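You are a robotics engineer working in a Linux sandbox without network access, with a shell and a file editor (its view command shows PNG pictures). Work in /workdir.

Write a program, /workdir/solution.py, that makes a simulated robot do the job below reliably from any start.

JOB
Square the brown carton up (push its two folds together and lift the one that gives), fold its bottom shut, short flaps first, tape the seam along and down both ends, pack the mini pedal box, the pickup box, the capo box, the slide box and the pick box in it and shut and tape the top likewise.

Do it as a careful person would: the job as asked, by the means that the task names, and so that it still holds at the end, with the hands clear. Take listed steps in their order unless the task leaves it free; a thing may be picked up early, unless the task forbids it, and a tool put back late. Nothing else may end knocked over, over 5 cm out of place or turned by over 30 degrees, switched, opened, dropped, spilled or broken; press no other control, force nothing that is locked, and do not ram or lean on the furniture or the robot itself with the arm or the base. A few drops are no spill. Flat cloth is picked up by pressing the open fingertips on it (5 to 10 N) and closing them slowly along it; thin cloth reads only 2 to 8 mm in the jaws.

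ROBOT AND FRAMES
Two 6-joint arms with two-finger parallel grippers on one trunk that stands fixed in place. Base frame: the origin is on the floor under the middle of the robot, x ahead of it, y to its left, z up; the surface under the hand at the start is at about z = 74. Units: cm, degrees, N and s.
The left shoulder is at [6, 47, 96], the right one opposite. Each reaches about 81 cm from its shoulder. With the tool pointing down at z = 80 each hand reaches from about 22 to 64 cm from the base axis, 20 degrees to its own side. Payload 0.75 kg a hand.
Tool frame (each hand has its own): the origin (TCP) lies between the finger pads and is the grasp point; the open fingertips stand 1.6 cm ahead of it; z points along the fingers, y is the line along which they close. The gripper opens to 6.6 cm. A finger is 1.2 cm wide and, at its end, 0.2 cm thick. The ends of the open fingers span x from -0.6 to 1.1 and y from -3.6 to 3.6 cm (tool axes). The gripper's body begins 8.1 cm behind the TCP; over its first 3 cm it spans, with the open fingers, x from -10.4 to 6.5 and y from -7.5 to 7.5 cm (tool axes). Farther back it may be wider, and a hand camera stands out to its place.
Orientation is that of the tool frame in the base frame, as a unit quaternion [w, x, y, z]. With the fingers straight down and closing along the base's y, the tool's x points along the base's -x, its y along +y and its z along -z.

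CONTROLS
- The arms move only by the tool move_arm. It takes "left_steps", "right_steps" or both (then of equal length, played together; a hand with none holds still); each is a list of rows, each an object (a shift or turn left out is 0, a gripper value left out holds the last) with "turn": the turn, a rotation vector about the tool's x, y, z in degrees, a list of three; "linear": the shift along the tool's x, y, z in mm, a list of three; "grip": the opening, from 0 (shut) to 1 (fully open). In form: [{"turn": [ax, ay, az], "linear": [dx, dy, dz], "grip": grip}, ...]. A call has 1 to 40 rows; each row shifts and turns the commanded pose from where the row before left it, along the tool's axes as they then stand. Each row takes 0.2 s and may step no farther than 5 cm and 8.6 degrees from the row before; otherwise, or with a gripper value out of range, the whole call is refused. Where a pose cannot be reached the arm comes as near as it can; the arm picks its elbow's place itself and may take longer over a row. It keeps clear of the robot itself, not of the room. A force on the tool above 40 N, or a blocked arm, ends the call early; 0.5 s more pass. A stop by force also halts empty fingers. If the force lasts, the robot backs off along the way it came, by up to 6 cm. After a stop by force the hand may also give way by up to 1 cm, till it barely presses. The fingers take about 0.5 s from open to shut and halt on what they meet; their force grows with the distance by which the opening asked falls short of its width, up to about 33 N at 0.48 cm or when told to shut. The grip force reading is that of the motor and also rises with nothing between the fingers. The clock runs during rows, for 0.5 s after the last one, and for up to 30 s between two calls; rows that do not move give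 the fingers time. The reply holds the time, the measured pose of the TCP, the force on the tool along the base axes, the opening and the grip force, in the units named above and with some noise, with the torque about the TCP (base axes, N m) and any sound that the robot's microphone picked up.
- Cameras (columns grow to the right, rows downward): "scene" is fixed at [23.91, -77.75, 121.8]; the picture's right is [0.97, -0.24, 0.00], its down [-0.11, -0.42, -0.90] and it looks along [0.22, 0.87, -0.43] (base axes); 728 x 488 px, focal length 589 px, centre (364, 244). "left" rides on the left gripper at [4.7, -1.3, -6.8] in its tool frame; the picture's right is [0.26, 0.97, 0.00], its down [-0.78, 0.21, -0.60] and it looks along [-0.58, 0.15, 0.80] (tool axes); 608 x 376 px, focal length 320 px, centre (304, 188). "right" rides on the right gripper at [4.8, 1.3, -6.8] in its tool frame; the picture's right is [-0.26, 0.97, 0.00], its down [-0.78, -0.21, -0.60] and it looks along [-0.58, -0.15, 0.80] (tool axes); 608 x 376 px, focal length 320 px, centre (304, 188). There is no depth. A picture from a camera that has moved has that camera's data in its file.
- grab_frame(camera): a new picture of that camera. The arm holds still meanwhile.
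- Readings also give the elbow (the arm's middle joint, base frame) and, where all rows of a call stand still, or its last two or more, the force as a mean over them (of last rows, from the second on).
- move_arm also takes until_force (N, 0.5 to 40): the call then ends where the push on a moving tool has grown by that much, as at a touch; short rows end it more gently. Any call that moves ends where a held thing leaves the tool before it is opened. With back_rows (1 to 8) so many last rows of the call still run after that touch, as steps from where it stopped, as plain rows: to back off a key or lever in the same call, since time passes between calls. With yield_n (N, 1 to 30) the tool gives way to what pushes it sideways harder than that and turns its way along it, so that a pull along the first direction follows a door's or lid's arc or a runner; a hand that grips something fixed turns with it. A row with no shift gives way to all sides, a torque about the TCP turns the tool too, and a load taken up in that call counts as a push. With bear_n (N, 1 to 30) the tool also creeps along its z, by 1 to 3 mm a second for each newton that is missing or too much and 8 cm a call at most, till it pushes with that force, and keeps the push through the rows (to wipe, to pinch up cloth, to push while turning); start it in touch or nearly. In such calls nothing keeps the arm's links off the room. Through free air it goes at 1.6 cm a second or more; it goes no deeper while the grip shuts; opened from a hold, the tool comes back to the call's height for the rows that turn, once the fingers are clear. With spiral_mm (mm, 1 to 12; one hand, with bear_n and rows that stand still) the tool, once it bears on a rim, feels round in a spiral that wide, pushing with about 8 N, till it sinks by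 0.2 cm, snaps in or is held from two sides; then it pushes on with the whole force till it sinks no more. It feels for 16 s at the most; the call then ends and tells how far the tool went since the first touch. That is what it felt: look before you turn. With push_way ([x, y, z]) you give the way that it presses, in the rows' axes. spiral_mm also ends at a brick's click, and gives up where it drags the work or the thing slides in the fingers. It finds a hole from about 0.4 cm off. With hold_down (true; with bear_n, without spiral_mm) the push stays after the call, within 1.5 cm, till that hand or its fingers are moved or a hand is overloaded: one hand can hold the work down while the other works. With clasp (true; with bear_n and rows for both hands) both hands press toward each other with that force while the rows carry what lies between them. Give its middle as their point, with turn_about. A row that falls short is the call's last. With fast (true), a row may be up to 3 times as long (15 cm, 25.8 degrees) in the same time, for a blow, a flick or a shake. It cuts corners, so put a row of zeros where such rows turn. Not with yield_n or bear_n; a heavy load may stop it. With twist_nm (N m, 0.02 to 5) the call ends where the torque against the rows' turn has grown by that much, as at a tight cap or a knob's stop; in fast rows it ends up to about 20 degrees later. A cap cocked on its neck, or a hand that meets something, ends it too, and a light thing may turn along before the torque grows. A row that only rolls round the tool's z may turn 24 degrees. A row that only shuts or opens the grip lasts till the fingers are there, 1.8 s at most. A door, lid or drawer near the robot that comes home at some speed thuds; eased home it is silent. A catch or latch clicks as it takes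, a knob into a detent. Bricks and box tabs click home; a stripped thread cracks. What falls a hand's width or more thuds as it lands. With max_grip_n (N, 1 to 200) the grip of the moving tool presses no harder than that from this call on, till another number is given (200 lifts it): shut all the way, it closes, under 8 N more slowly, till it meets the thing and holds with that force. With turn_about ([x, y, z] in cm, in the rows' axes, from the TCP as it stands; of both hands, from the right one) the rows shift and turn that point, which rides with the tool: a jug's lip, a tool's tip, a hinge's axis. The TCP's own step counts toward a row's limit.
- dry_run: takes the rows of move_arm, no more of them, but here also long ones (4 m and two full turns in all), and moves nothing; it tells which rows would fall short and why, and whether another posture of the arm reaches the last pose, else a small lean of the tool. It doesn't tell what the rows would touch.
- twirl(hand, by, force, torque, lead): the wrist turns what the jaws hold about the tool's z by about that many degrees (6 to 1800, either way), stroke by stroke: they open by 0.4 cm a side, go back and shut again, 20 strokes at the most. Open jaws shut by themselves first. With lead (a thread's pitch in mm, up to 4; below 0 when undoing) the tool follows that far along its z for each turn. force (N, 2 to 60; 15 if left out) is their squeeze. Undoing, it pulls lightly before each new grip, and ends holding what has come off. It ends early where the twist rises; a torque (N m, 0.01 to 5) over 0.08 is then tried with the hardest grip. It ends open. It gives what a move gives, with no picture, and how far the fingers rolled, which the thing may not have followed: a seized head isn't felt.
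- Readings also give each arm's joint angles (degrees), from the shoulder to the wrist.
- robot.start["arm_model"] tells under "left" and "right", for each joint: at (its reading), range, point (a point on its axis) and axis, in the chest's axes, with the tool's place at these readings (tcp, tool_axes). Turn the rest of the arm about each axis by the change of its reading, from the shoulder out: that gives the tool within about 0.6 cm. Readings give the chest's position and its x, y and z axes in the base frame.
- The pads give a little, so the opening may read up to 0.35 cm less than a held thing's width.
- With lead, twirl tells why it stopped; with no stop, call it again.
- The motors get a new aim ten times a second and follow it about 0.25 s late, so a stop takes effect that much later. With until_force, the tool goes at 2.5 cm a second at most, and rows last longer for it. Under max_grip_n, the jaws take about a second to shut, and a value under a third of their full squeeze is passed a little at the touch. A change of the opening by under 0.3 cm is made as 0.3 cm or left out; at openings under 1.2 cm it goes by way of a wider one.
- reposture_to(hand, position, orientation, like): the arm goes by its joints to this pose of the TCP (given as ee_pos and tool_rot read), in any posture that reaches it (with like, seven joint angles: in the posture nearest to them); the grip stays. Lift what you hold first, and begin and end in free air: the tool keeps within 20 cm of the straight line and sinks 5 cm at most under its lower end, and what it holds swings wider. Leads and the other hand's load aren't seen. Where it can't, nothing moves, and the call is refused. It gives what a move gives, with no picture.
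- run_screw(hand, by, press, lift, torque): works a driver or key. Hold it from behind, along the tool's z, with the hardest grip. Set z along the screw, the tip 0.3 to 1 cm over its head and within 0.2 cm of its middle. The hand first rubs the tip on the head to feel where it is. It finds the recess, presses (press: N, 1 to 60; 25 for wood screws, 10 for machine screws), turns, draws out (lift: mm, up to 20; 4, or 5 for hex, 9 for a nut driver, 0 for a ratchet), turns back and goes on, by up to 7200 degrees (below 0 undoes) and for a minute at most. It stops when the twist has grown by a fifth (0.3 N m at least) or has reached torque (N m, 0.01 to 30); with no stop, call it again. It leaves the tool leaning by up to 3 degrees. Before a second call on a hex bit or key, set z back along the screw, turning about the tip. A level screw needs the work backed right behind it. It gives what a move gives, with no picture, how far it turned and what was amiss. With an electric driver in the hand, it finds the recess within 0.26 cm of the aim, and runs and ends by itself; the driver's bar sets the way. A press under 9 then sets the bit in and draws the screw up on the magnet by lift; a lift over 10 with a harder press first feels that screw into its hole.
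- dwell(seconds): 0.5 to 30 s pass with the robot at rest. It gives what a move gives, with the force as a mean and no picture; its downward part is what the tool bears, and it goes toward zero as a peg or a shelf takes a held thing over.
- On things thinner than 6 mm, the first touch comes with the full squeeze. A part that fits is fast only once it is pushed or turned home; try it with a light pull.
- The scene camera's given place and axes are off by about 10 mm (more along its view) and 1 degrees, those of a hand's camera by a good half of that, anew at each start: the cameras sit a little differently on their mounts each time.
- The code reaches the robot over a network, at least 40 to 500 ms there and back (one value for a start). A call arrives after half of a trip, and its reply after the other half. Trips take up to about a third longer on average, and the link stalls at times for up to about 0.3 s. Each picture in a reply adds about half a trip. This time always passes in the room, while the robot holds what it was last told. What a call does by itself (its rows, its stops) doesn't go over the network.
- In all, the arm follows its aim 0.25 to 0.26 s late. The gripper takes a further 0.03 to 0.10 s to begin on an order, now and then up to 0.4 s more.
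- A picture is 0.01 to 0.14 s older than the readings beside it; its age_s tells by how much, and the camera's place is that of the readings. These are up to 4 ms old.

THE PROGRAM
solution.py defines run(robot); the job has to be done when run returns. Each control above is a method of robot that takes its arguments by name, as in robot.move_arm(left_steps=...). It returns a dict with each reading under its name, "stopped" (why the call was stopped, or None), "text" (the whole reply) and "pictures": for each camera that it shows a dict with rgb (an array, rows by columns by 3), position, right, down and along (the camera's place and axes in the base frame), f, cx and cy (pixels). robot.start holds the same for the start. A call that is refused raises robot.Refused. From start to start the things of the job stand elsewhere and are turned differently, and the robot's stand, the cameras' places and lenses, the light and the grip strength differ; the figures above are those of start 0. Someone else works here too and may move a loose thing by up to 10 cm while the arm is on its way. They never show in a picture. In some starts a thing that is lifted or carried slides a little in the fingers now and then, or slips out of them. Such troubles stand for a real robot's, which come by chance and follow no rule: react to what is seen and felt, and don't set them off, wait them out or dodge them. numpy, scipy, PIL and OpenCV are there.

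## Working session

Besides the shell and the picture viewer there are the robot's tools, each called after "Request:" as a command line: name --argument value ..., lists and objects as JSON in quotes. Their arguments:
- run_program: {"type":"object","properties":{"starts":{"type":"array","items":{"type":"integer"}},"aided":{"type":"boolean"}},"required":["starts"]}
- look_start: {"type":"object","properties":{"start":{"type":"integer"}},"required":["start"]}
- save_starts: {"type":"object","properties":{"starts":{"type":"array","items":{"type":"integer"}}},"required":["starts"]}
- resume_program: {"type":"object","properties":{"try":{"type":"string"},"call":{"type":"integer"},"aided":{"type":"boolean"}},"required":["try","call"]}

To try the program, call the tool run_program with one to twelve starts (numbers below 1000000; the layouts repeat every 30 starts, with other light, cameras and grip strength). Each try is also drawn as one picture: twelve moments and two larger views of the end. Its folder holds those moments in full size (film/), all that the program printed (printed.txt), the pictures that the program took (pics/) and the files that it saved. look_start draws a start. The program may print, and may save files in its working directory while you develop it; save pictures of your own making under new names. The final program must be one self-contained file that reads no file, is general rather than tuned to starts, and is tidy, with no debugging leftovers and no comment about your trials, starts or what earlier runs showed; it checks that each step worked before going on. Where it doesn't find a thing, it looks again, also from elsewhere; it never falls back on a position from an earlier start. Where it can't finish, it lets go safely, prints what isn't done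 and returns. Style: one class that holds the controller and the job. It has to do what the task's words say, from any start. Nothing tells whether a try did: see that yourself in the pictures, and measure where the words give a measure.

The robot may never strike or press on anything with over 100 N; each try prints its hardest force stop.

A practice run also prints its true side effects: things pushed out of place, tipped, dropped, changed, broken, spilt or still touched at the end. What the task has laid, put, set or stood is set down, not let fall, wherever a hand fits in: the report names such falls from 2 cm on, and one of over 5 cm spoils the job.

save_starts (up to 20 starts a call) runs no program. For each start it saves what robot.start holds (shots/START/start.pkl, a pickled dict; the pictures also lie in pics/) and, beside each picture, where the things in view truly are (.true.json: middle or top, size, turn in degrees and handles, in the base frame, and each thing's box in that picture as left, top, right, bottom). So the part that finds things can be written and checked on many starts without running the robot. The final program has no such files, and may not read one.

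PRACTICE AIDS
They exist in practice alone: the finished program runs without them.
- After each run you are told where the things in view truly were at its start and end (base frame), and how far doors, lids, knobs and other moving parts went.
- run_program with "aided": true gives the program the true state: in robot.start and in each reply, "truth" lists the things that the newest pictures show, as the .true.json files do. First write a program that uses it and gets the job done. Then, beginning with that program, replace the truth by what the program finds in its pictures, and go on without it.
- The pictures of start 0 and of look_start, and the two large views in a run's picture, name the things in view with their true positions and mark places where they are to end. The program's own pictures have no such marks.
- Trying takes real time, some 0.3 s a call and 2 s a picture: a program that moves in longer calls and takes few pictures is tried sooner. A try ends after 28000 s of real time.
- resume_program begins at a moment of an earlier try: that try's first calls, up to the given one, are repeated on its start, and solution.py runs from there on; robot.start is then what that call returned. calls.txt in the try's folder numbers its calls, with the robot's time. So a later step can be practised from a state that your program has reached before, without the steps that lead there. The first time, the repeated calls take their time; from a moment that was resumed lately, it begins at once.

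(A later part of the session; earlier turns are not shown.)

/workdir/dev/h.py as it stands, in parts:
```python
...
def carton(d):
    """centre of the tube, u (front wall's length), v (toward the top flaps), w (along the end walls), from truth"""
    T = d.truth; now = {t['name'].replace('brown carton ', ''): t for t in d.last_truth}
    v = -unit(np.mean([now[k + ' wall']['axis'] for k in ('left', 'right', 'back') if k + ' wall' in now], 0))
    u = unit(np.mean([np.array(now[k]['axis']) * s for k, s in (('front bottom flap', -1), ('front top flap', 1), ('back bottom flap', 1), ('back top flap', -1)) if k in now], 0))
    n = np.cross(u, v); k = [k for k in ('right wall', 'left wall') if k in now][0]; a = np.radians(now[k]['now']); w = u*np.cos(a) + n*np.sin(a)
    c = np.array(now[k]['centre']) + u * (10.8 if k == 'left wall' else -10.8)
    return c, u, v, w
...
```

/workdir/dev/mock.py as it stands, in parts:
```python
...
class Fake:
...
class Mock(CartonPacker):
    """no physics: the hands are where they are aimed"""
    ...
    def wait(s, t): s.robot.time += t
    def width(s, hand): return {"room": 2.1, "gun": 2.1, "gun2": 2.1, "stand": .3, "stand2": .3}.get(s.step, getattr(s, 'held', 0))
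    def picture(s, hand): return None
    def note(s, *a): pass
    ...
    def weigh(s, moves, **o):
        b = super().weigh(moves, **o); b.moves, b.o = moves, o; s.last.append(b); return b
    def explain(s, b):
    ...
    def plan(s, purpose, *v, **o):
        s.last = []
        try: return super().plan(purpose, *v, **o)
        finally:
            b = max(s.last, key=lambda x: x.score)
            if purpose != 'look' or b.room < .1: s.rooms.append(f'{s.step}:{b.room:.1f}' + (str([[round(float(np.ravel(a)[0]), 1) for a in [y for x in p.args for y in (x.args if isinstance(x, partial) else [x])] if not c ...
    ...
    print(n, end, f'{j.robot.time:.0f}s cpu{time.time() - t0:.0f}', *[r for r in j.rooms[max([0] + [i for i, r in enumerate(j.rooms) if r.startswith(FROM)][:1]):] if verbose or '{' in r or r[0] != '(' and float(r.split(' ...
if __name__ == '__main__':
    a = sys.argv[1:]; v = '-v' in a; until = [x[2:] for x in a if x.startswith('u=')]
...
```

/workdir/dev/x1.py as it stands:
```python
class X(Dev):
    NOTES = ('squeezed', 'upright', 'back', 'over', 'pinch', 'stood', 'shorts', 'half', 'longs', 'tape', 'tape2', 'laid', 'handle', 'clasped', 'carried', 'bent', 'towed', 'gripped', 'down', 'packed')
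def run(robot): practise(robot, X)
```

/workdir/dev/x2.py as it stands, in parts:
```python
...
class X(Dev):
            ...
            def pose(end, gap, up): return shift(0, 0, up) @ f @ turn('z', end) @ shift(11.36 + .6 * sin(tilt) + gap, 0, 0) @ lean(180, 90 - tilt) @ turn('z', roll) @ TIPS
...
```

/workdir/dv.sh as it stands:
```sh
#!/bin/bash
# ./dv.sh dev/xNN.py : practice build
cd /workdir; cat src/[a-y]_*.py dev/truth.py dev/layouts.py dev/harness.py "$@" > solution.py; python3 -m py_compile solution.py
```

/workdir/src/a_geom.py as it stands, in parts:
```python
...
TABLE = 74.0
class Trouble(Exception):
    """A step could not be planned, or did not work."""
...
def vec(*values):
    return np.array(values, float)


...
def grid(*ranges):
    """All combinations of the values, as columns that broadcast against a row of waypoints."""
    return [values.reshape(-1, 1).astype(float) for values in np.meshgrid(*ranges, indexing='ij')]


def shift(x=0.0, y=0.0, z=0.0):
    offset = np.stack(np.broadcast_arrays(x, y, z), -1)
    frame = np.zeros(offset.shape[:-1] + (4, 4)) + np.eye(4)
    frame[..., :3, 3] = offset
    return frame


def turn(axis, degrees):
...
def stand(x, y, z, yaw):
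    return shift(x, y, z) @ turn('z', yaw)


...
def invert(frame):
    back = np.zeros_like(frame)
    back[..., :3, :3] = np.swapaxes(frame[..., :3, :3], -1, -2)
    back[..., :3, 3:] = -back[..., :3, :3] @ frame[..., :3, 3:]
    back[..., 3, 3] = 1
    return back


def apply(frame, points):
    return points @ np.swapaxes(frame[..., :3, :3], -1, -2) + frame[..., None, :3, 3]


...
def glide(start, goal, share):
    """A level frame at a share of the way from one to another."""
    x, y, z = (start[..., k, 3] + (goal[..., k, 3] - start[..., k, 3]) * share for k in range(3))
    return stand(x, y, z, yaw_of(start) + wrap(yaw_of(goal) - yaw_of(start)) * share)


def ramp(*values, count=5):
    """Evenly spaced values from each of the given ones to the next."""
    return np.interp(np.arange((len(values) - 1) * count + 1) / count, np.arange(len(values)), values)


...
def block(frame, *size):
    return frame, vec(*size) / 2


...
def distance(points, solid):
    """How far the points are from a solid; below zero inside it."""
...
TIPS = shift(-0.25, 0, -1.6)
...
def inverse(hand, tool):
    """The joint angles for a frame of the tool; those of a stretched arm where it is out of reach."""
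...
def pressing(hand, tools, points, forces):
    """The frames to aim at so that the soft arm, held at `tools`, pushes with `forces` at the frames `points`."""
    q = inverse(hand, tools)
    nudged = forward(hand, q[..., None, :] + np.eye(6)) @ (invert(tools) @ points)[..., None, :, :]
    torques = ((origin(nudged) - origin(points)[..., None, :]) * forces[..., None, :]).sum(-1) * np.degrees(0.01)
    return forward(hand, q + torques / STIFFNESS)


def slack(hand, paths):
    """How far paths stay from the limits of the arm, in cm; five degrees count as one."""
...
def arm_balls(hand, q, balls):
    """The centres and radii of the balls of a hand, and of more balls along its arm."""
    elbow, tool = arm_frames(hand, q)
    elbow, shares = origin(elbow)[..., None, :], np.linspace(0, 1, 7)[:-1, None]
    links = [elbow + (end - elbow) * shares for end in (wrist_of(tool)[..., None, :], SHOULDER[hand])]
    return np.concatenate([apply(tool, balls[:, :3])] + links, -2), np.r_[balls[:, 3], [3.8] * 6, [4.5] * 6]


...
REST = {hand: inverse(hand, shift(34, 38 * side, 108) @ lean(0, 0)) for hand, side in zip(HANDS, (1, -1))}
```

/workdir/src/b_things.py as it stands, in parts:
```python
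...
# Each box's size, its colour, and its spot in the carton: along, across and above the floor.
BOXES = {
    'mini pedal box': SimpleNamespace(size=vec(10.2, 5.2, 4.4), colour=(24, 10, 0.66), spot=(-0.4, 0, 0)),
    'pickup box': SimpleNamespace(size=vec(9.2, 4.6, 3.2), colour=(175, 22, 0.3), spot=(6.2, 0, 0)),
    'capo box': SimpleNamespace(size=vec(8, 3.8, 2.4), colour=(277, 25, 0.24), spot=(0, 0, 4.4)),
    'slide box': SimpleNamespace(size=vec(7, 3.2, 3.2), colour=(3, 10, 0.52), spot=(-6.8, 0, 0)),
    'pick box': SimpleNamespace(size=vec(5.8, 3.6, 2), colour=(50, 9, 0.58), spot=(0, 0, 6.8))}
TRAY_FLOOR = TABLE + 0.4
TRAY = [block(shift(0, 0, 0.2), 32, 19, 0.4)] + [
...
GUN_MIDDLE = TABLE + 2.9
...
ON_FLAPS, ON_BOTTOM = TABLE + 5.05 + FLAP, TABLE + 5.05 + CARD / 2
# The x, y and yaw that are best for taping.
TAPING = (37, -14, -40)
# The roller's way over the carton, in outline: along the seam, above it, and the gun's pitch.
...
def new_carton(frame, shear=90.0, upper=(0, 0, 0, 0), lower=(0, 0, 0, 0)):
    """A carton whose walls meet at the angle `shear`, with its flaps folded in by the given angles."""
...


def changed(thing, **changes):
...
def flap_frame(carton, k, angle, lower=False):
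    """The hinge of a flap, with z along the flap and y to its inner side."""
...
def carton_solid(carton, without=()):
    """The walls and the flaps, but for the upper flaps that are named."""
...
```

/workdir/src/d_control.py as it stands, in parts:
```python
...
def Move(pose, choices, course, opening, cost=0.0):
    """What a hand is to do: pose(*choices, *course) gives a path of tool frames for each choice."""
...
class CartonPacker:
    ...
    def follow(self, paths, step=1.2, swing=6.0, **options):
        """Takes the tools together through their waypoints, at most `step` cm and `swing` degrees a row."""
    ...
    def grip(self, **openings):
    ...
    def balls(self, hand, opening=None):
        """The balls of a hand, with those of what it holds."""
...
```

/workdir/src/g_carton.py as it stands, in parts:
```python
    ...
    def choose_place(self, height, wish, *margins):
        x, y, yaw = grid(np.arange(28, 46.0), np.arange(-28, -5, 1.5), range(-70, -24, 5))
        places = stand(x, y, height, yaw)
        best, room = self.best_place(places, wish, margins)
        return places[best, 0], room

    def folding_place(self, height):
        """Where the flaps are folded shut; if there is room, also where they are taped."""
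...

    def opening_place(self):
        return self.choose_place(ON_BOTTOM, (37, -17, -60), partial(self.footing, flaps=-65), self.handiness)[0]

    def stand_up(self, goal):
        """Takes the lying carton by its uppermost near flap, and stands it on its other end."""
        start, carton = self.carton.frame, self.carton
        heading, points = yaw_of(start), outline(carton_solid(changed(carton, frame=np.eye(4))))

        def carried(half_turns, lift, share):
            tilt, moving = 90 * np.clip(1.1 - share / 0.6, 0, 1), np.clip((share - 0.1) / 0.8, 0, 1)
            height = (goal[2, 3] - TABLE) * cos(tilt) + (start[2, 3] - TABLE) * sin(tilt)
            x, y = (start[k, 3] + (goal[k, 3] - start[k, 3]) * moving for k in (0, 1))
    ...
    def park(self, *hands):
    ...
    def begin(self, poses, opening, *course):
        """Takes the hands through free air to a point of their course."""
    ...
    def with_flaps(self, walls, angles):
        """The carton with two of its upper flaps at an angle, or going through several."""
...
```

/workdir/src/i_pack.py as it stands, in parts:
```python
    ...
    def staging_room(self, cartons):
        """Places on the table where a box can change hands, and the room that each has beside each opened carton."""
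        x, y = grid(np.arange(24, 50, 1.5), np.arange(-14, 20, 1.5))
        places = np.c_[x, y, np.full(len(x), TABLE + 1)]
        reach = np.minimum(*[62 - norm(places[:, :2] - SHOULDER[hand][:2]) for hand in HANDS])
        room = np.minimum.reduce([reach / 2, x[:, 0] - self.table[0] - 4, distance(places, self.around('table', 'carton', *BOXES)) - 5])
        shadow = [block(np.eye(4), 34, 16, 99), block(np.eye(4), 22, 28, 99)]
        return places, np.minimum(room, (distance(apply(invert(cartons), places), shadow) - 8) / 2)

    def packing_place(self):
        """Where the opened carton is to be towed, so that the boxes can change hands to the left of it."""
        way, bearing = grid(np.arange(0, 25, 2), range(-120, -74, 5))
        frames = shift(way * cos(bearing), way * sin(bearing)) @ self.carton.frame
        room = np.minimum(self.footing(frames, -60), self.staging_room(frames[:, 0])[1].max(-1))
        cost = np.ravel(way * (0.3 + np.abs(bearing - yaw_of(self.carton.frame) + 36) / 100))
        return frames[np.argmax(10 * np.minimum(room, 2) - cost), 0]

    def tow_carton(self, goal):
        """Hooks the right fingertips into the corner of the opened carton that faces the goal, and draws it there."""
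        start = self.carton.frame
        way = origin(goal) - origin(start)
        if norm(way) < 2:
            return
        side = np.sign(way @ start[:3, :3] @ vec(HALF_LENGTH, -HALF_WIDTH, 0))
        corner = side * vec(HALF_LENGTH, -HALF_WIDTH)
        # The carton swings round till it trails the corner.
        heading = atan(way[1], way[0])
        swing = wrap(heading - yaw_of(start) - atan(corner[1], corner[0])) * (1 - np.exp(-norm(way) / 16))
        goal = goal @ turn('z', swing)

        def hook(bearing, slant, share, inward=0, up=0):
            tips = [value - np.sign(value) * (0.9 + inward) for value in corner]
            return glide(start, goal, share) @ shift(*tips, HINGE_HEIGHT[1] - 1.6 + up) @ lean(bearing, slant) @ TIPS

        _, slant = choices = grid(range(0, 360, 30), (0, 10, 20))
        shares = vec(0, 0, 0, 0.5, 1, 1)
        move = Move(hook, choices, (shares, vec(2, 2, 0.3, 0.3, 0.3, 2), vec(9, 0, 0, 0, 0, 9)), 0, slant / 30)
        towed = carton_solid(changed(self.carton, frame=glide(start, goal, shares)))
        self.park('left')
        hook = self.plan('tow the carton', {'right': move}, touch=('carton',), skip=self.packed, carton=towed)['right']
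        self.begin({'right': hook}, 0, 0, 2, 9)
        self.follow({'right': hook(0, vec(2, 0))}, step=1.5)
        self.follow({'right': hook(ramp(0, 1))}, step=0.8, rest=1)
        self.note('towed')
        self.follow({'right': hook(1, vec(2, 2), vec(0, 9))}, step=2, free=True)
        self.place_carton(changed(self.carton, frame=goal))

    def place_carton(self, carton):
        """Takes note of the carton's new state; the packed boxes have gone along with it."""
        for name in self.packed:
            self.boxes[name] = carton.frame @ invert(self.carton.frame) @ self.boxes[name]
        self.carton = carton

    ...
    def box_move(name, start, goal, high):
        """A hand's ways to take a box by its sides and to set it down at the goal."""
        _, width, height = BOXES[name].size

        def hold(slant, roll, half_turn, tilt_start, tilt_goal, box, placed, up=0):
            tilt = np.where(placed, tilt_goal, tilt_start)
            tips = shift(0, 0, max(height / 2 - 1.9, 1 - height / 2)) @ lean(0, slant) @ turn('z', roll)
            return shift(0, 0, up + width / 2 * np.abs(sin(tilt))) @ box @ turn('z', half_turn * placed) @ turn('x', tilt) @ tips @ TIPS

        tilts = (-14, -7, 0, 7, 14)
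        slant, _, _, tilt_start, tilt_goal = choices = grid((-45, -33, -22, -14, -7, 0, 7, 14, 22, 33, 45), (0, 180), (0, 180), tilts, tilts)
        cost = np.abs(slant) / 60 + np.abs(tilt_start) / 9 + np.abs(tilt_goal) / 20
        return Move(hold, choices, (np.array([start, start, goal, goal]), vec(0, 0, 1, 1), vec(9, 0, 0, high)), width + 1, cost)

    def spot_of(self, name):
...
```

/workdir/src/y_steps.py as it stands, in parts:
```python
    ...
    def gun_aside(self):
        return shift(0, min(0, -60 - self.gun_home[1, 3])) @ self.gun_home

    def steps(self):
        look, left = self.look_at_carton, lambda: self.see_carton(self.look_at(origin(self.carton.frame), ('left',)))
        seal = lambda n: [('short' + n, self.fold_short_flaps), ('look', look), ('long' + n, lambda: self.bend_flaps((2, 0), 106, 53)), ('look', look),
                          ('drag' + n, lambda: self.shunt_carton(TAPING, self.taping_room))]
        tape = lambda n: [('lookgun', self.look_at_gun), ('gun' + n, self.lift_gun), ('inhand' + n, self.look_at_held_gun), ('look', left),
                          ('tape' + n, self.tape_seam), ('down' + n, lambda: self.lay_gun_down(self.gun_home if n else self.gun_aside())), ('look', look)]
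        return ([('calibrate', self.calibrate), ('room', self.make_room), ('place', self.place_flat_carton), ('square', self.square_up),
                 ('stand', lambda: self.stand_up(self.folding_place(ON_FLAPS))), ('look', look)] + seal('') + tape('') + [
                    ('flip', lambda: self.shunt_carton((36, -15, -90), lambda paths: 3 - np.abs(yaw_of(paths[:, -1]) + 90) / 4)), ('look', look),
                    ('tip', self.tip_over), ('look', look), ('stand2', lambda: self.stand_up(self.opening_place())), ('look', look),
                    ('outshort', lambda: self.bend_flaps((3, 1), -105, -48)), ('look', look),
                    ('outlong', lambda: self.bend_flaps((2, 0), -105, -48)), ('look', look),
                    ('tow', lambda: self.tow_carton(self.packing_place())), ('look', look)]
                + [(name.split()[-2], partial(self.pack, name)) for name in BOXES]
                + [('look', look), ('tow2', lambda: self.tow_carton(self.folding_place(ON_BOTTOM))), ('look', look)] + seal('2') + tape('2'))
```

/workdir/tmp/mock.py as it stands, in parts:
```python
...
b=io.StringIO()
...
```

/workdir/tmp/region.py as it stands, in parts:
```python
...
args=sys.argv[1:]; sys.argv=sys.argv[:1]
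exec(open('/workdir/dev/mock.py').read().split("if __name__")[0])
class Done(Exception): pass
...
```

```bash
cd /workdir
cp -r src tmp/src_062; python3 - <<'E'
p='src/i_pack.py'; s=open(p).read()
a=s.index("    def packing_place(self)"); b=s.index("    def place_carton(self")
s=s[:a]+'''    def packing_place(self):
        """Where the carton is to stand so that the boxes can change hands to the left of it."""
        return self.choose_place(ON_BOTTOM, PACKING, lambda paths: self.staging_room(paths[:, -1])[1].max(-1))[0]

    def flap_move(self, goal, bent):
        """The right hand's ways to pinch the near long flap deeply, draw the carton to the goal by it and bend it."""
        start, first = self.carton.frame, self.carton.upper[0]

        def pinch(along, skew, roll, depth, share, angle, back=0):
            flap = flap_frame(changed(self.carton, frame=glide(start, goal, share)), 0, angle)
            return flap @ shift(along, 0, depth) @ turn('y', 180 + skew) @ turn('z', roll) @ TIPS @ shift(0, 0, -back)

        along, skew, _, depth = choices = grid(range(-6, 7, 3), range(-60, 61, 10), (0, 180), (1.5, 2.5, 3.5))
        course = vec(0, 0, 0.5, 1, 1, 1), vec(first, first, first, first, (first + bent) / 2, bent), vec(8, 0, 0, 0, 0, 0)
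        move = Move(pinch, choices, course, 3.5, np.abs(along) / 8 + np.abs(skew) / 100 + depth / 3)
        return move, carton_solid(changed(self.with_flaps((0,), course[1]), frame=glide(start, goal, course[0])))

    def work_flap(self, goal, bent, rest, press):
        """Draws the open carton to a goal by its near long flap, and holds that bent till its crease has set."""
        first, (move, solid) = self.carton.upper[0], self.flap_move(goal, bent)
        self.park('left')
        pinch = self.plan('take the carton by its flap', {'right': move}, skip=self.packed, carton=solid)['right']
        self.begin({'right': pinch}, 3.5, 0, first, 8)
        self.follow({'right': pinch(0, first)}, step=1.5, rest=1)
        self.grip(right=0)
        self.note('pinch', self.width('right'))
        if not 0.1 < self.width('right') < 0.9:
            raise Trouble('the flap is not between the fingers')
        self.follow({'right': pinch(ramp(0, 1), first)}, step=1)
        self.place_carton(changed(self.carton, frame=goal))
        self.note('towed')

        def bend(*angles):
            crease = flap_frame(self.carton, 0, ramp(*angles, count=8))
            self.follow({'right': pressing('right', pinch(1, ramp(*angles, count=8)), crease, vec(0, 0, -press))}, step=1, swing=4)

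        bend(first, first)
        bend(first, (first + bent) / 2)
        self.note('half')
        bend((first + bent) / 2, bent)
        self.note('bent')
        self.wait(10)
        self.note('bent')
        bend(bent, rest)
        self.follow({'right': pinch(1, rest)}, rest=1)
        self.grip(right=3.5)
        self.follow({'right': pinch(1, rest, 8)}, step=2, free=True)
        self.carton = self.with_flaps((0,), rest)

'''+s[b:]
s=s.replace("shadow = [block(np.eye(4), 34, 16, 99), block(np.eye(4), 22, 28, 99)]","shadow = [block(shift(0, -2.5), 23, 22, 99)]")
s=s.replace("tilts = (-14, -7, 0, 7, 14)\n        slant, _, _, tilt_start, tilt_goal = choices = grid((-45, -33, -22, -14, -7, 0, 7, 14, 22, 33, 45), (0, 180), (0, 180), tilts, tilts)",
"slants, tilts = (-45, -33, -24, -18, -12, -6, 0, 6, 12, 18, 24, 33, 45), (-22, -16, -8, 0, 8, 16, 22)\n        slant, _, _, tilt_start, tilt_goal = choices = grid(slants, (0, 180), (0, 180), (-8, 0, 8), tilts)")
open(p,'w').write(s)
p='src/b_things.py'; s=open(p).read()
s=s.replace("TAPING = (37, -14, -40)","TAPING, PACKING = (37, -14, -40), (36, -26, -30)").replace("best for taping.","best for taping, and for packing.")
a=s.index("BOXES = {"); b=s.index("TRAY_FLOOR")
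s=s[:a]+'''BOXES = {
    'pickup box': SimpleNamespace(size=vec(9.2, 4.6, 3.2), colour=(175, 22, 0.3), spot=(6, -2.2, 0)),
    'slide box': SimpleNamespace(size=vec(7, 3.2, 3.2), colour=(3, 10, 0.52), spot=(-6, -2.4, 0)),
    'mini pedal box': SimpleNamespace(size=vec(10.2, 5.2, 4.4), colour=(24, 10, 0.66), spot=(-0.35, -1.9, 0)),
    'capo box': SimpleNamespace(size=vec(8, 3.8, 2.4), colour=(277, 25, 0.24), spot=(0, -1.9, 4.4)),
    'pick box': SimpleNamespace(size=vec(5.8, 3.6, 2), colour=(50, 9, 0.58), spot=(0, -1.9, 6.8))}
'''+s[b:]
open(p,'w').write(s)
E
cat > tmp/region3.py <<'E'
import sys; sys.argv=['x']; exec(open('/workdir/dev/mock.py').read().split("if __name__")[0])
j=Mock(Fake(0)); j.last=[]; j.rooms=[]; j.aim=dict(REST); j.leaflet=stand(51,-13,TABLE,0); j.gun=stand(38,-60,GUN_MIDDLE,0); j.table=(14,)
for x in (31,36):
  for y in (-20,-26,-32):
    out=[]
    for yaw in (-100,-85,-70,-40,-25,-10):
        f=stand(x,y,ON_BOTTOM,yaw); j.carton=new_carton(f,lower=[90]*4)
        m,s=j.flap_move(f,-85); a=j.weigh({'right':m},carton=s)
        j.carton.upper[0]=-34; r=[]
        for n in list(BOXES)[:2]:
            g=j.spot_of(n); r.append(j.weigh({'right':j.box_move(n,shift(0,0,20)@g,g,17)},touch=('carton',)).room)
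        m,s=j.flap_move(stand(*TAPING[:2],ON_BOTTOM,TAPING[2]),45); b=j.weigh({'right':m},carton=s)
        out.append('%d:%.1f,%.1f,%.1f,%.1f'%(yaw,a.room,*r,b.room)+str([int(v[0]) for v in a.poses['right'].args[:3]]).replace(' ',''))
    print(x,y,*out)
E
OMP_NUM_THREADS=1 python3 tmp/region3.py
```

```text
31 -20 -100:-3.6,1.0,1.1,1.0[0,-60,180] -85:-4.5,1.0,0.2,0.8[0,60,0] -70:-1.7,0.4,-0.8,0.7[6,60,0] -40:0.6,0.4,1.1,0.7[3,30,0] -25:1.3,-0.8,0.2,1.0[0,20,0] -10:1.5,0.4,0.9,1.0[0,0,0]
31 -26 -100:-3.6,1.0,0.2,1.0[0,-60,180] -85:-4.5,1.0,0.2,0.8[0,60,0] -70:-1.7,0.4,-0.8,0.7[6,60,0] -40:0.6,-0.8,1.1,0.9[3,30,0] -25:1.3,-0.8,0.2,1.0[0,20,0] -10:1.5,0.4,1.1,1.0[0,0,0]
31 -32 -100:-3.6,1.0,0.2,1.0[0,-60,180] -85:-4.5,0.4,-0.8,0.6[0,60,0] -70:-1.7,1.0,-0.8,1.0[6,60,0] -40:0.6,-0.8,1.1,1.0[3,30,0] -25:1.3,-0.8,1.0,1.0[0,20,0] -10:1.5,0.4,1.1,1.0[0,0,0]
36 -20 -100:-2.9,1.0,1.1,1.0[0,-30,180] -85:-3.2,1.0,0.2,1.0[0,-50,180] -70:-0.9,0.4,-0.8,1.0[3,60,0] -40:1.5,-0.8,1.1,1.0[0,30,0] -25:1.4,-0.8,0.2,1.0[0,10,0] -10:1.5,0.4,1.1,1.0[0,0,0]
36 -26 -100:-2.9,1.0,0.2,1.0[0,-30,180] -85:-3.1,0.5,0.2,1.0[0,40,0] -70:-0.9,1.0,-0.8,1.0[3,60,0] -40:1.5,-0.8,1.1,1.0[0,30,0] -25:1.4,0.3,0.5,1.0[0,10,0] -10:1.5,0.4,1.1,0.8[0,0,0]
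36 -32 -100:-1.8,1.0,0.2,1.0[-6,-60,180] -85:-3.1,0.4,-0.8,1.0[0,40,0] -70:-0.9,1.0,0.1,0.9[3,60,0] -40:1.5,-0.8,0.2,1.0[0,30,0] -25:1.4,0.4,1.1,1.0[0,10,0] -10:1.5,0.4,1.1,1.0[0,0,0]
```

```bash
cd /workdir; sed -i 's/j.box_move(n,shift(0,0,20)@g,g,17)/j.box_move(n,g,g,17)/; s/(-100,-85,-70,-40,-25,-10)/(-40,-30,-20,-10,0)/; s/list(BOXES)\[:2\]/list(BOXES)[:3]/; s/%d:%.1f,%.1f,%.1f,%.1f/%d:%.1f,%.1f,%.1f,%.1f,%.1f/' tmp/region3.py; OMP_NUM_THREADS=1 python3 tmp/region3.py
```

```text
31 -20 -40:0.6,-0.8,-0.8,0.6,0.7[3,30,0] -30:1.5,-0.8,-0.8,0.8,1.0[0,30,0] -20:1.4,-0.8,-0.8,1.5,1.0[0,10,0] -10:1.5,-0.8,-0.8,1.5,1.0[0,0,0] 0:1.5,-0.8,-0.8,1.5,0.7[0,0,0]
31 -26 -40:0.6,-0.8,-0.8,1.5,0.9[3,30,0] -30:1.5,-0.8,-0.8,1.5,1.0[0,30,0] -20:1.4,-0.8,-0.8,1.5,1.0[0,10,0] -10:1.5,-0.8,-0.8,1.5,1.0[0,0,0] 0:1.5,-0.8,-0.8,1.5,1.0[0,0,0]
31 -32 -40:0.6,-0.8,-0.8,1.5,1.0[3,30,0] -30:1.5,-0.8,-0.8,1.5,1.0[0,30,0] -20:1.4,-0.8,-0.8,1.5,1.0[0,10,0] -10:1.5,-0.8,-0.8,1.5,1.0[0,0,0] 0:1.5,-0.8,-0.8,1.5,1.0[0,0,0]
36 -20 -40:1.5,-0.8,-0.8,1.4,1.0[0,30,0] -30:1.4,-0.8,-0.8,1.5,1.0[0,10,0] -20:1.5,-0.8,-0.8,1.5,1.0[0,0,0] -10:1.5,-0.8,-0.8,1.5,1.0[0,0,0] 0:1.5,-0.8,-0.8,1.5,0.8[0,0,0]
36 -26 -40:1.5,-0.8,-0.8,1.2,1.0[0,30,0] -30:1.4,-0.8,-0.8,1.5,1.0[0,10,0] -20:1.5,-0.8,-0.8,1.5,1.0[0,0,0] -10:1.5,-0.8,-0.8,1.5,0.8[0,0,0] 0:1.5,-0.8,-0.8,1.5,1.0[0,0,0]
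36 -32 -40:1.5,-0.8,-0.8,1.5,1.0[0,30,0] -30:1.4,-0.8,-0.8,1.5,1.0[0,10,0] -20:1.5,-0.8,-0.8,1.5,0.7[0,0,0] -10:1.5,-0.8,-0.8,1.5,1.0[0,0,0] 0:1.3,-0.8,-0.8,1.5,1.0[0,-10,0]
```

```bash
cd /workdir; cat > tmp/r4.py <<'E'
import sys; sys.argv=['x']; exec(open('/workdir/dev/mock.py').read().split("if __name__")[0])
j=Mock(Fake(0)); j.last=[]; j.rooms=[]; j.aim=dict(REST); j.leaflet=stand(51,-13,TABLE,0); j.gun=stand(38,-60,GUN_MIDDLE,0); j.table=(14,)
f=stand(36,-26,ON_BOTTOM,-20); j.carton=new_carton(f,lower=[90]*4); j.carton.upper[0]=-34
for n in BOXES:
    g=j.spot_of(n); b=j.weigh({'right':j.box_move(n,g,g,17)},touch=('carton',)); print(n,b.room,[int(v[0]) for v in b.poses['right'].args],j.explain(b))
E
OMP_NUM_THREADS=1 python3 tmp/r4.py
```

```text
pickup box -0.8214285714285696 [0, 180, 0, 0, 0]  {r:carton@1b27=-0.8}
slide box -0.8214285714285767 [0, 180, 0, 0, 0]  {r:carton@1b32=-0.8}
mini pedal box 1.498757510214273 [-12, 180, 0, 0, 0]  {}
capo box 1.759887358126547 [-6, 180, 0, 0, 0]  {}
pick box 2.0 [0, 180, 0, 0, 0]  {}
```

```bash
cd /workdir; cat >> tmp/r4.py <<'E'
n='pickup box'; g=j.spot_of(n); m=j.box_move(n,g,g,17)
for sl in (-12,-18,-24):
  for t in (-22,-16,16,22):
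    P=m.pose(vec(sl),vec(180),vec(0),vec(0),vec(t),g,1,vec(0,17)); q=inverse('right',P); c,r=arm_balls('right',q,j.balls('right',m.opening)); S=carton_solid(j.carton)
    D=np.array([distance(c[:,16:],[s])-r[16:] for s in S]); i=np.unravel_index(D.argmin(),D.shape); print(sl,t,round(D.min(),2),'solid',i[0],'pt',i[1],'ball',i[2]+16,apply(invert(f),c[i[1],i[2]+16][None])[0],slack('right',P).round(1))
E
OMP_NUM_THREADS=1 python3 tmp/r4.py | tail -12
```

```text
-12 -22 0.26 solid 1 pt 0 ball 49 [-0.4 -9.7 11. ] -21.1
-12 -16 0.36 solid 4 pt 0 ball 34 [9.4 1.2 9.1] 1.0
-12 16 -2.91 solid 4 pt 0 ball 52 [10.5  1.1 13.6] 5.0
-12 22 -2.88 solid 4 pt 0 ball 52 [12.2  1.1 13.2] 4.3
-18 -22 0.97 solid 7 pt 0 ball 53 [-0.9  3.6 15. ] -1.0
-18 -16 0.25 solid 4 pt 0 ball 34 [9.5 2.2 8.7] 0.8
-18 16 -3.13 solid 4 pt 0 ball 52 [10.4  2.8 13.1] 4.4
-18 22 -3.15 solid 4 pt 0 ball 52 [12.   2.8 12.8] 3.3
-24 -22 -1.06 solid 7 pt 0 ball 53 [-0.6  5.5 14.4] -0.9
-24 -16 -0.87 solid 7 pt 0 ball 53 [ 1.1  5.5 14.7] 0.7
-24 16 -3.05 solid 4 pt 0 ball 52 [10.3  4.5 12.5] 3.4
-24 22 -3.38 solid 4 pt 0 ball 52 [11.8  4.5 12.3] 2.4
```

```bash
cd /workdir; sed -i 's/(-40,-30,-20,-10,0)/(-20,-10,0,10,20,30)/; s/list(BOXES)\[:3\]/list(BOXES)[:2]/; s/%d:%.1f,%.1f,%.1f,%.1f,%.1f/%d:%.1f,%.1f,%.1f,%.1f/; s/for x in (31,36)/for x in (30,35,40)/' tmp/region3.py; sed -i 's|cost = np.abs(slant) / 60 + np.abs(tilt_start) / 9 + np.abs(tilt_goal) / 20|cost = np.abs(slant) / 60 + np.abs(tilt_start) / 9 + np.abs(tilt_goal) / 30|; s/(-45, -33, -24, -18, -12, -6, 0, 6, 12, 18, 24, 33, 45), (-22, -16, -8, 0, 8, 16, 22)/(-45, -33, -24, -17, -9, 0, 9, 17, 24, 33, 45), (-24, -20, -16, -8, 0, 8, 16, 20, 24)/' src/i_pack.py; OMP_NUM_THREADS=1 python3 tmp/region3.py
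```

```text
30 -20 -20:1.3,-0.8,-0.8,1.0[0,20,0] -10:1.5,-0.8,-0.8,1.0[0,0,0] 0:1.5,-0.8,-0.8,0.7[0,0,0] 10:1.5,-0.8,-0.8,1.0[0,0,0] 20:1.5,-0.8,-0.8,1.0[0,0,0] 30:1.5,-0.8,-0.8,1.0[0,0,0]
30 -26 -20:1.3,-0.8,-0.8,1.0[0,20,0] -10:1.5,-0.8,-0.8,1.0[0,0,0] 0:1.5,-0.8,-0.8,1.0[0,0,0] 10:1.5,-0.8,-0.8,1.0[0,0,0] 20:1.5,-0.8,-0.8,1.0[0,0,0] 30:1.5,-0.8,-0.8,1.0[0,0,0]
30 -32 -20:1.3,-0.8,-0.8,1.0[0,20,0] -10:1.5,-0.8,-0.8,0.8[0,0,0] 0:1.5,-0.8,-0.8,1.0[0,0,0] 10:1.5,-0.8,-0.8,1.0[0,0,0] 20:1.5,-0.8,-0.8,1.0[0,0,0] 30:1.5,-0.8,-0.8,1.0[0,0,0]
35 -20 -20:1.5,-0.8,-0.8,1.0[0,0,0] -10:1.5,-0.8,-0.8,1.0[0,0,0] 0:1.5,-0.8,-0.8,0.8[0,0,0] 10:1.5,-0.8,-0.8,1.0[0,0,0] 20:1.5,-0.8,-0.8,1.0[0,0,0] 30:1.3,-0.8,-0.8,1.0[0,0,0]
35 -26 -20:1.5,-0.8,-0.8,1.0[0,0,0] -10:1.5,-0.8,-0.8,0.8[0,0,0] 0:1.5,-0.8,-0.8,1.0[0,0,0] 10:1.5,-0.8,-0.8,1.0[0,0,0] 20:1.5,-0.8,-0.8,1.0[0,0,0] 30:1.5,-0.8,-0.8,1.0[0,0,0]
35 -32 -20:1.5,-0.8,-0.8,0.6[0,0,0] -10:1.5,-0.8,-0.8,1.0[0,0,0] 0:1.3,-0.8,-0.8,1.0[0,-10,0] 10:1.3,-0.8,-0.8,1.0[-3,-10,0] 20:1.5,-0.8,-0.8,1.0[3,0,0] 30:1.5,-0.8,-0.8,1.0[0,0,0]
40 -20 -20:1.5,-0.8,-0.8,1.0[0,0,0] -10:1.5,-0.8,-0.8,1.0[0,0,0] 0:1.5,-0.8,-0.8,0.8[0,0,0] 10:1.5,-0.8,-0.8,1.0[0,0,0] 20:1.5,-0.8,-0.8,1.0[0,0,0] 30:1.5,-0.8,-0.8,1.0[0,-10,0]
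40 -26 -20:1.5,-0.8,-0.8,1.0[0,0,0] -10:1.5,-0.8,-0.8,0.8[0,0,0] 0:1.5,-0.8,-0.8,1.0[0,0,0] 10:1.5,-0.8,-0.8,1.0[0,0,0] 20:1.5,-0.8,-0.8,1.0[0,0,0] 30:1.5,-0.8,-0.8,1.0[0,0,0]
40 -32 -20:1.5,-0.8,-0.8,0.8[0,0,0] -10:1.3,-0.8,-0.8,1.0[0,-10,0] 0:1.5,-0.8,-0.8,1.0[-6,0,0] 10:1.3,-0.8,-0.8,1.0[0,20,0] 20:1.5,-0.8,-0.8,1.0[0,0,0] 30:1.4,-0.8,-0.8,1.0[0,-10,180]
```

```bash
cd /workdir; sed -i "s/r.append(j.weigh({'right':j.box_move(n,g,g,17)},touch=('carton',)).room)/m=j.box_move(n,g,g,17); m.course=(g,1,vec(0,5,17)); r.append(j.weigh({'right':m},touch=('carton',)).room)/; s/(-20,-10,0,10,20,30)/(-40,-30,-20,-10,0,15)/" tmp/region3.py;  OMP_NUM_THREADS=1 python3 tmp/region3.py
```

```text
30 -20 -40:0.8,1.0,1.2,1.1[3,40,0] -30:1.3,-0.8,1.2,1.0[3,20,0] -20:1.3,-0.8,1.2,1.0[0,20,0] -10:1.5,0.3,1.2,1.0[0,0,0] 0:1.5,0.3,1.2,0.7[0,0,0] 15:1.5,1.1,1.2,1.0[0,0,0]
30 -26 -40:0.8,0.2,1.2,0.8[3,40,0] -30:1.3,-0.8,1.2,1.0[3,20,0] -20:1.3,-0.8,1.2,1.0[0,20,0] -10:1.5,0.3,1.2,1.0[0,0,0] 0:1.5,0.3,1.2,1.0[0,0,0] 15:1.5,1.1,1.2,1.0[0,0,0]
30 -32 -40:0.8,-0.8,1.2,0.8[3,40,0] -30:1.3,-0.8,1.2,1.0[3,20,0] -20:1.3,-0.8,1.2,1.0[0,20,0] -10:1.5,0.3,1.2,0.8[0,0,0] 0:1.5,0.3,1.2,1.0[0,0,0] 15:1.5,1.1,1.2,1.0[0,0,0]
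35 -20 -40:1.5,-0.8,1.2,0.9[0,30,0] -30:1.3,-0.8,1.2,1.0[0,20,0] -20:1.5,0.3,1.2,1.0[0,0,0] -10:1.5,0.4,1.2,1.0[0,0,0] 0:1.5,1.1,1.2,0.8[0,0,0] 15:1.5,1.2,1.2,1.0[0,0,0]
35 -26 -40:1.5,-0.8,1.2,1.0[0,30,0] -30:1.3,-0.8,1.2,1.0[0,20,0] -20:1.5,0.3,1.2,1.0[0,0,0] -10:1.5,0.5,1.2,0.8[0,0,0] 0:1.5,1.1,1.2,1.0[0,0,0] 15:1.5,1.2,1.2,1.0[0,0,0]
35 -32 -40:1.5,-0.8,1.2,1.0[0,30,0] -30:1.3,-0.8,1.2,1.0[0,20,0] -20:1.5,0.3,1.2,0.6[0,0,0] -10:1.5,0.7,1.2,1.0[0,0,0] 0:1.3,1.1,1.2,1.0[0,-10,0] 15:1.2,1.1,1.2,1.0[0,20,0]
40 -20 -40:1.3,-0.8,1.2,1.0[0,20,0] -30:1.5,0.0,1.2,1.0[0,0,0] -20:1.5,0.4,1.2,1.0[0,0,0] -10:1.5,1.1,1.2,1.0[0,0,0] 0:1.5,1.2,1.2,0.8[0,0,0] 15:1.5,1.2,1.2,1.0[0,0,0]
40 -26 -40:1.3,-0.8,1.2,1.0[0,20,0] -30:1.5,0.3,1.2,1.0[0,0,0] -20:1.5,0.7,1.2,1.0[0,0,0] -10:1.5,1.1,1.2,0.8[0,0,0] 0:1.5,1.2,1.2,1.0[0,0,0] 15:1.5,1.2,1.2,1.0[0,0,0]
40 -32 -40:1.3,-0.8,1.2,1.0[0,20,0] -30:1.5,0.3,1.2,1.0[0,0,0] -20:1.5,1.1,1.2,0.8[0,0,0] -10:1.3,1.1,1.2,1.0[0,-10,0] 0:1.5,1.2,1.2,1.0[-6,0,0] 15:1.4,1.2,1.2,1.0[0,10,0]
```

```bash
cd /workdir; python3 - <<'E'
p='src/b_things.py'; s=open(p).read()
s=s.replace("(36, -26, -30)","(36, -26, 12)")
open(p,'w').write(s)
p='src/g_carton.py'; s=open(p).read()
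s=s.replace("""        x, y, yaw = grid(np.arange(28, 46.0), np.arange(-28, -5, 1.5), range(-70, -24, 5))
        places = stand(x, y, height, yaw)""","""        x, y, yaw = grid(range(-9, 9), np.arange(-13.5, 8, 1.5), range(-30, 16, 5))
        places = stand(wish[0] + x, wish[1] + y, height, wish[2] + yaw)""")
a=s.index("    def opening_place"); b=s.index("    def stand_up")
s=s[:a]+s[b:]
open(p,'w').write(s)
p='src/y_steps.py'; s=open(p).read()
a=s.index("('stand2'"); b=s.index("                + [(name.split")
s=s[:a]+"""('stand2', lambda: self.stand_up(self.packing_place())), ('look', look),
                    ('open', lambda: self.work_flap(self.carton.frame, -85, -34, 15)), ('look', look)]
"""+s[b:]
s=s.replace("('tow2', lambda: self.tow_carton(self.folding_place(ON_BOTTOM)))","('tow2', lambda: self.work_flap(self.folding_place(ON_BOTTOM), 48, 0, 3))")
s=s.replace("-60 - self.gun_home","-63 - self.gun_home")
open(p,'w').write(s)
p='dev/mock.py'; s=open(p).read()
s=s.replace('"stand2": .3}','"stand2": .3, "open": .3, "tow2": .3}')
open(p,'w').write(s)
E
OMP_NUM_THREADS=1 python3 dev/mock.py -v f=stand2 0 12 22 2>&1 | cut -c1-1500
```

```text
0 ok 914s cpu12 stand2:1.8[[0,3,0,-10,14,0]] (36.0,-26.0,79.2,12) open:1.5[[0,0,0,1.5]] pickup:2.0[[9,0,180,0,0]] pickup:1.2[[17,0,180,0,24]] slide:2.0[[0,180,0,0,0]] slide:1.2[[17,0,180,0,-24]] pedal:2.0[[0,0,180,0,0]] pedal:1.1[[-17,180,0,0,0]] capo:2.0[[0,180,0,0,0]] capo:2.0[[9,0,180,0,0]] pick:2.0[[33,0,0,0,0]] pick:2.0[[0,0,180,0,0]] tow2:0.7[[6,0,0,1.5]] (38.0,-14.0,79.2,-40) short2:1.0[[3,0,8,18,90],[1,0,3,18,-90]] long2:0.7[[2,-7.5,0,44,0],[0,-7.5,-20,44,0]] (38.0,-14.0,79.2,-40) gun2:2.0[[8,0]] inhand2:2.0[[42,-32,-20,70]] tape2:1.5[[-5,0,0,35,0],[0]] tape2:0.4[[-4,6,-75,45,0],[0]] {r:carton@4b150=0.6 apart@2=0.4} down2:2.0[[8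,0]]
12 ok 907s cpu14 stand2:1.8[[0,3,0,-10,14,0]] (36.0,-26.0,79.2,12) open:1.5[[0,0,0,1.5]] pickup:1.7[[24,180,180,0,-8]] pickup:0.9[[-17,180,0,0,-20]] slide:2.0[[0,180,180,0,-8]] slide:0.9[[-17,180,0,0,20]] pedal:2.0[[0,180,0,0,0]] pedal:1.1[[-17,180,0,0,0]] capo:2.0[[0,0,180,0,0]] capo:1.7[[-9,180,0,0,0]] pick:2.0[[0,180,180,0,0]] pick:2.0[[0,0,180,0,0]] tow2:0.8[[3,0,0,2.5]] (37.0,-14.0,79.2,-35) short2:1.0[[3,0,8,18,90],[1,0,3,18,90]] long2:0.7[[2,-7.5,0,44,0],[0,-7.5,-20,44,0]] (37.0,-14.0,79.2,-35) gun2:2.0[[8,0]] inhand2:2.0[[42,-32,-20,70]] tape2:1.5[[-5,0,0,35,0],[0]] tape2:0.6[[0,6,-75,55,0],[0]] down2:2.0[[8,0]]
22 TROUBLE pickup: there is no room to move the pickup box [976, 941, 44, 228] 437s cpu8 stand2:1.8[[0,3,0,-10,14,0]] (36.0,-26.0,79.2,12) open:1.5[[0,0,0,1.5]] pickup:-0.8[[9,180,180,8,0]] {l:slack@0[-39,69,11,-8,91,-95]=-0.8}
```

```bash
cd /workdir; sed -i 's/(0, 180), (0, 180), (-8, 0, 8), tilts)/(0, 180), (0, 180), (-15, -8, 0, 8, 15), tilts)/' src/i_pack.py; ./dv.sh dev/x1.py
```

```text
(no output)
```

Request:
resume_program --try "062_start0" --call 246 --aided true

```text
start 0: the program ran to its end; ended at 962 s after 232 calls; force stops 1, the hardest at 40 N; side effects: order carton back top is still touched; order carton front top is still touched; picture: runs/063_start0/film.png
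truly, at the start (base frame, cm): brown carton middle [43.8, -6.6, 74.2], turned -98.0 degrees; mini pedal box middle [48.1, 26.8, 76.6], turned -7.0 degrees; brown carton inside top [39.4, -6.0, 82.3], turned -98.0 degrees; pickup box middle [62.0, 25.0, 76.0], turned -7.0 degrees; capo box middle [44.0, 18.0, 75.6], turned -9.0 degrees; slide box middle [54.7, 16.7, 76.0], turned -9.0 degrees; pick box middle [64.4, 15.5, 75.4], turned -6.0 degrees; brown carton front bottom flap middle [34.8, -5.3, 74.2], turned to 0.0 degrees (shut 90.0, open 0.0); brown carton left bottom flap middle [35.6, -2.4, 74.8], turned to 0.0 degrees (shut 90.0, open 0.0); brown carton back bottom flap middle [32.5, -21.2, 75.1], turned to 0.0 degrees (shut 90.0, open 0.0); brown carton left wall middle [44.2, -3.7, 74.8], turned to 2.0 degrees (shut 90.0, open 0.0); brown carton back wall middle [41.5, -22.5, 75.1], turned to 178.0 degrees (shut 90.0, open 0.0); brown carton right bottom flap middle [32.4, -24.2, 74.5], turned to -0.0 degrees (shut 90.0, open 0.0); brown carton right wall middle [41.1, -25.5, 74.5], turned to 2.0 degrees (shut 90.0, open 0.0); brown carton left top flap middle [52.9, -4.9, 74.8], turned to 0.0 degrees (shut 90.0, open 0.0); brown carton front top flap middle [52.9, -8.0, 74.2], turned to 0.0 degrees (shut 90.0, open 0.0)
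truly, at the end (base frame, cm): brown carton middle [33.2, -18.5, 79.2], turned 131.0 degrees; pickup box middle [42.3, -19.3, 76.3], turned 42.0 degrees; pick box middle [38.4, -14.6, 82.1], turned -140.0 degrees; brown carton front top flap middle [34.4, -17.4, 88.0], turned to 23.5 degrees (shut 90.0, open 0.0); brown carton back top flap middle [44.6, -8.5, 88.2], turned to 17.4 degrees (shut 90.0, open 0.0); brown carton right top flap middle [34.7, -7.6, 84.4], turned to 82.6 degrees (shut 90.0, open 0.0); brown carton back wall middle [45.5, -7.7, 79.2], turned to 90.5 degrees (shut 90.0, open 0.0); brown carton right wall middle [32.1, -4.6, 79.2], turned to 89.5 degrees (shut 90.0, open 0.0); brown carton left top flap middle [44.0, -18.5, 84.3], turned to 84.2 degrees (shut 90.0, open 0.0); brown carton front bottom flap middle [36.3, -15.8, 74.2], turned to 90.0 degrees (shut 90.0, open 0.0); brown carton left wall middle [46.7, -21.5, 79.2], turned to 89.5 degrees (shut 90.0, open 0.0); blue order tray middle [54.7, 21.3, 74.6], turned -97.0 degrees; carton leaflet middle [71.6, -13.4, 87.3], turned -90.0 degrees
truly, parts that move: brown carton front bottom flap turns from 90 (shut) to 0 (open) degrees: 0 at the start, 0 to 90.3 on the way, 90 at the end; brown carton left bottom flap turns from 90 (shut) to 0 (open) degrees: 0 at the start, 0 to 90.1 on the way, 89.7 at the end; brown carton back bottom flap turns from 90 (shut) to 0 (open) degrees: 0 at the start, 0 to 90.1 on the way, 90 at the end; brown carton left wall turns from 90 (shut) to 0 (open) degrees: 2 at the start, 2 to 89.9 on the way, 89.5 at the end; brown carton back wall turns from 90 (shut) to 0 (open) degrees: 178 at the start, 90.1 to 178 on the way, 90.5 at the end; brown carton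 right bottom flap turns from 90 (shut) to 0 (open) degrees: -0 at the start, -0 to 90.2 on the way, 89.7 at the end; brown carton right wall turns from 90 (shut) to 0 (open) degrees: 2 at the start, 2 to 89.9 on the way, 89.5 at the end; brown carton left top flap turns from 90 (shut) to 0 (open) degrees: 0 at the start, 0 to 136.8 on the way, 84.2 at the end
resumed /workdir/runs/062_start0/ck_stand2.pkl
  STOP 478 stopped in row 4 (right hand): the force on the tool passed its limit at 40 N (the readings are from after the stop); the commanded pose is now the me
TROUBLE in long2 stopped in row 4 (right hand): the force on the tool passed its limit at 40 N (the readings are from after the stop); the commanded pose is now the measured one 1301
open:261@537 pickup:284@588 slide:314@645 pedal:344@702 capo:374@756 pick:404@811 tow2:438@866 short2:461@918 long2:473@948 end 962
```

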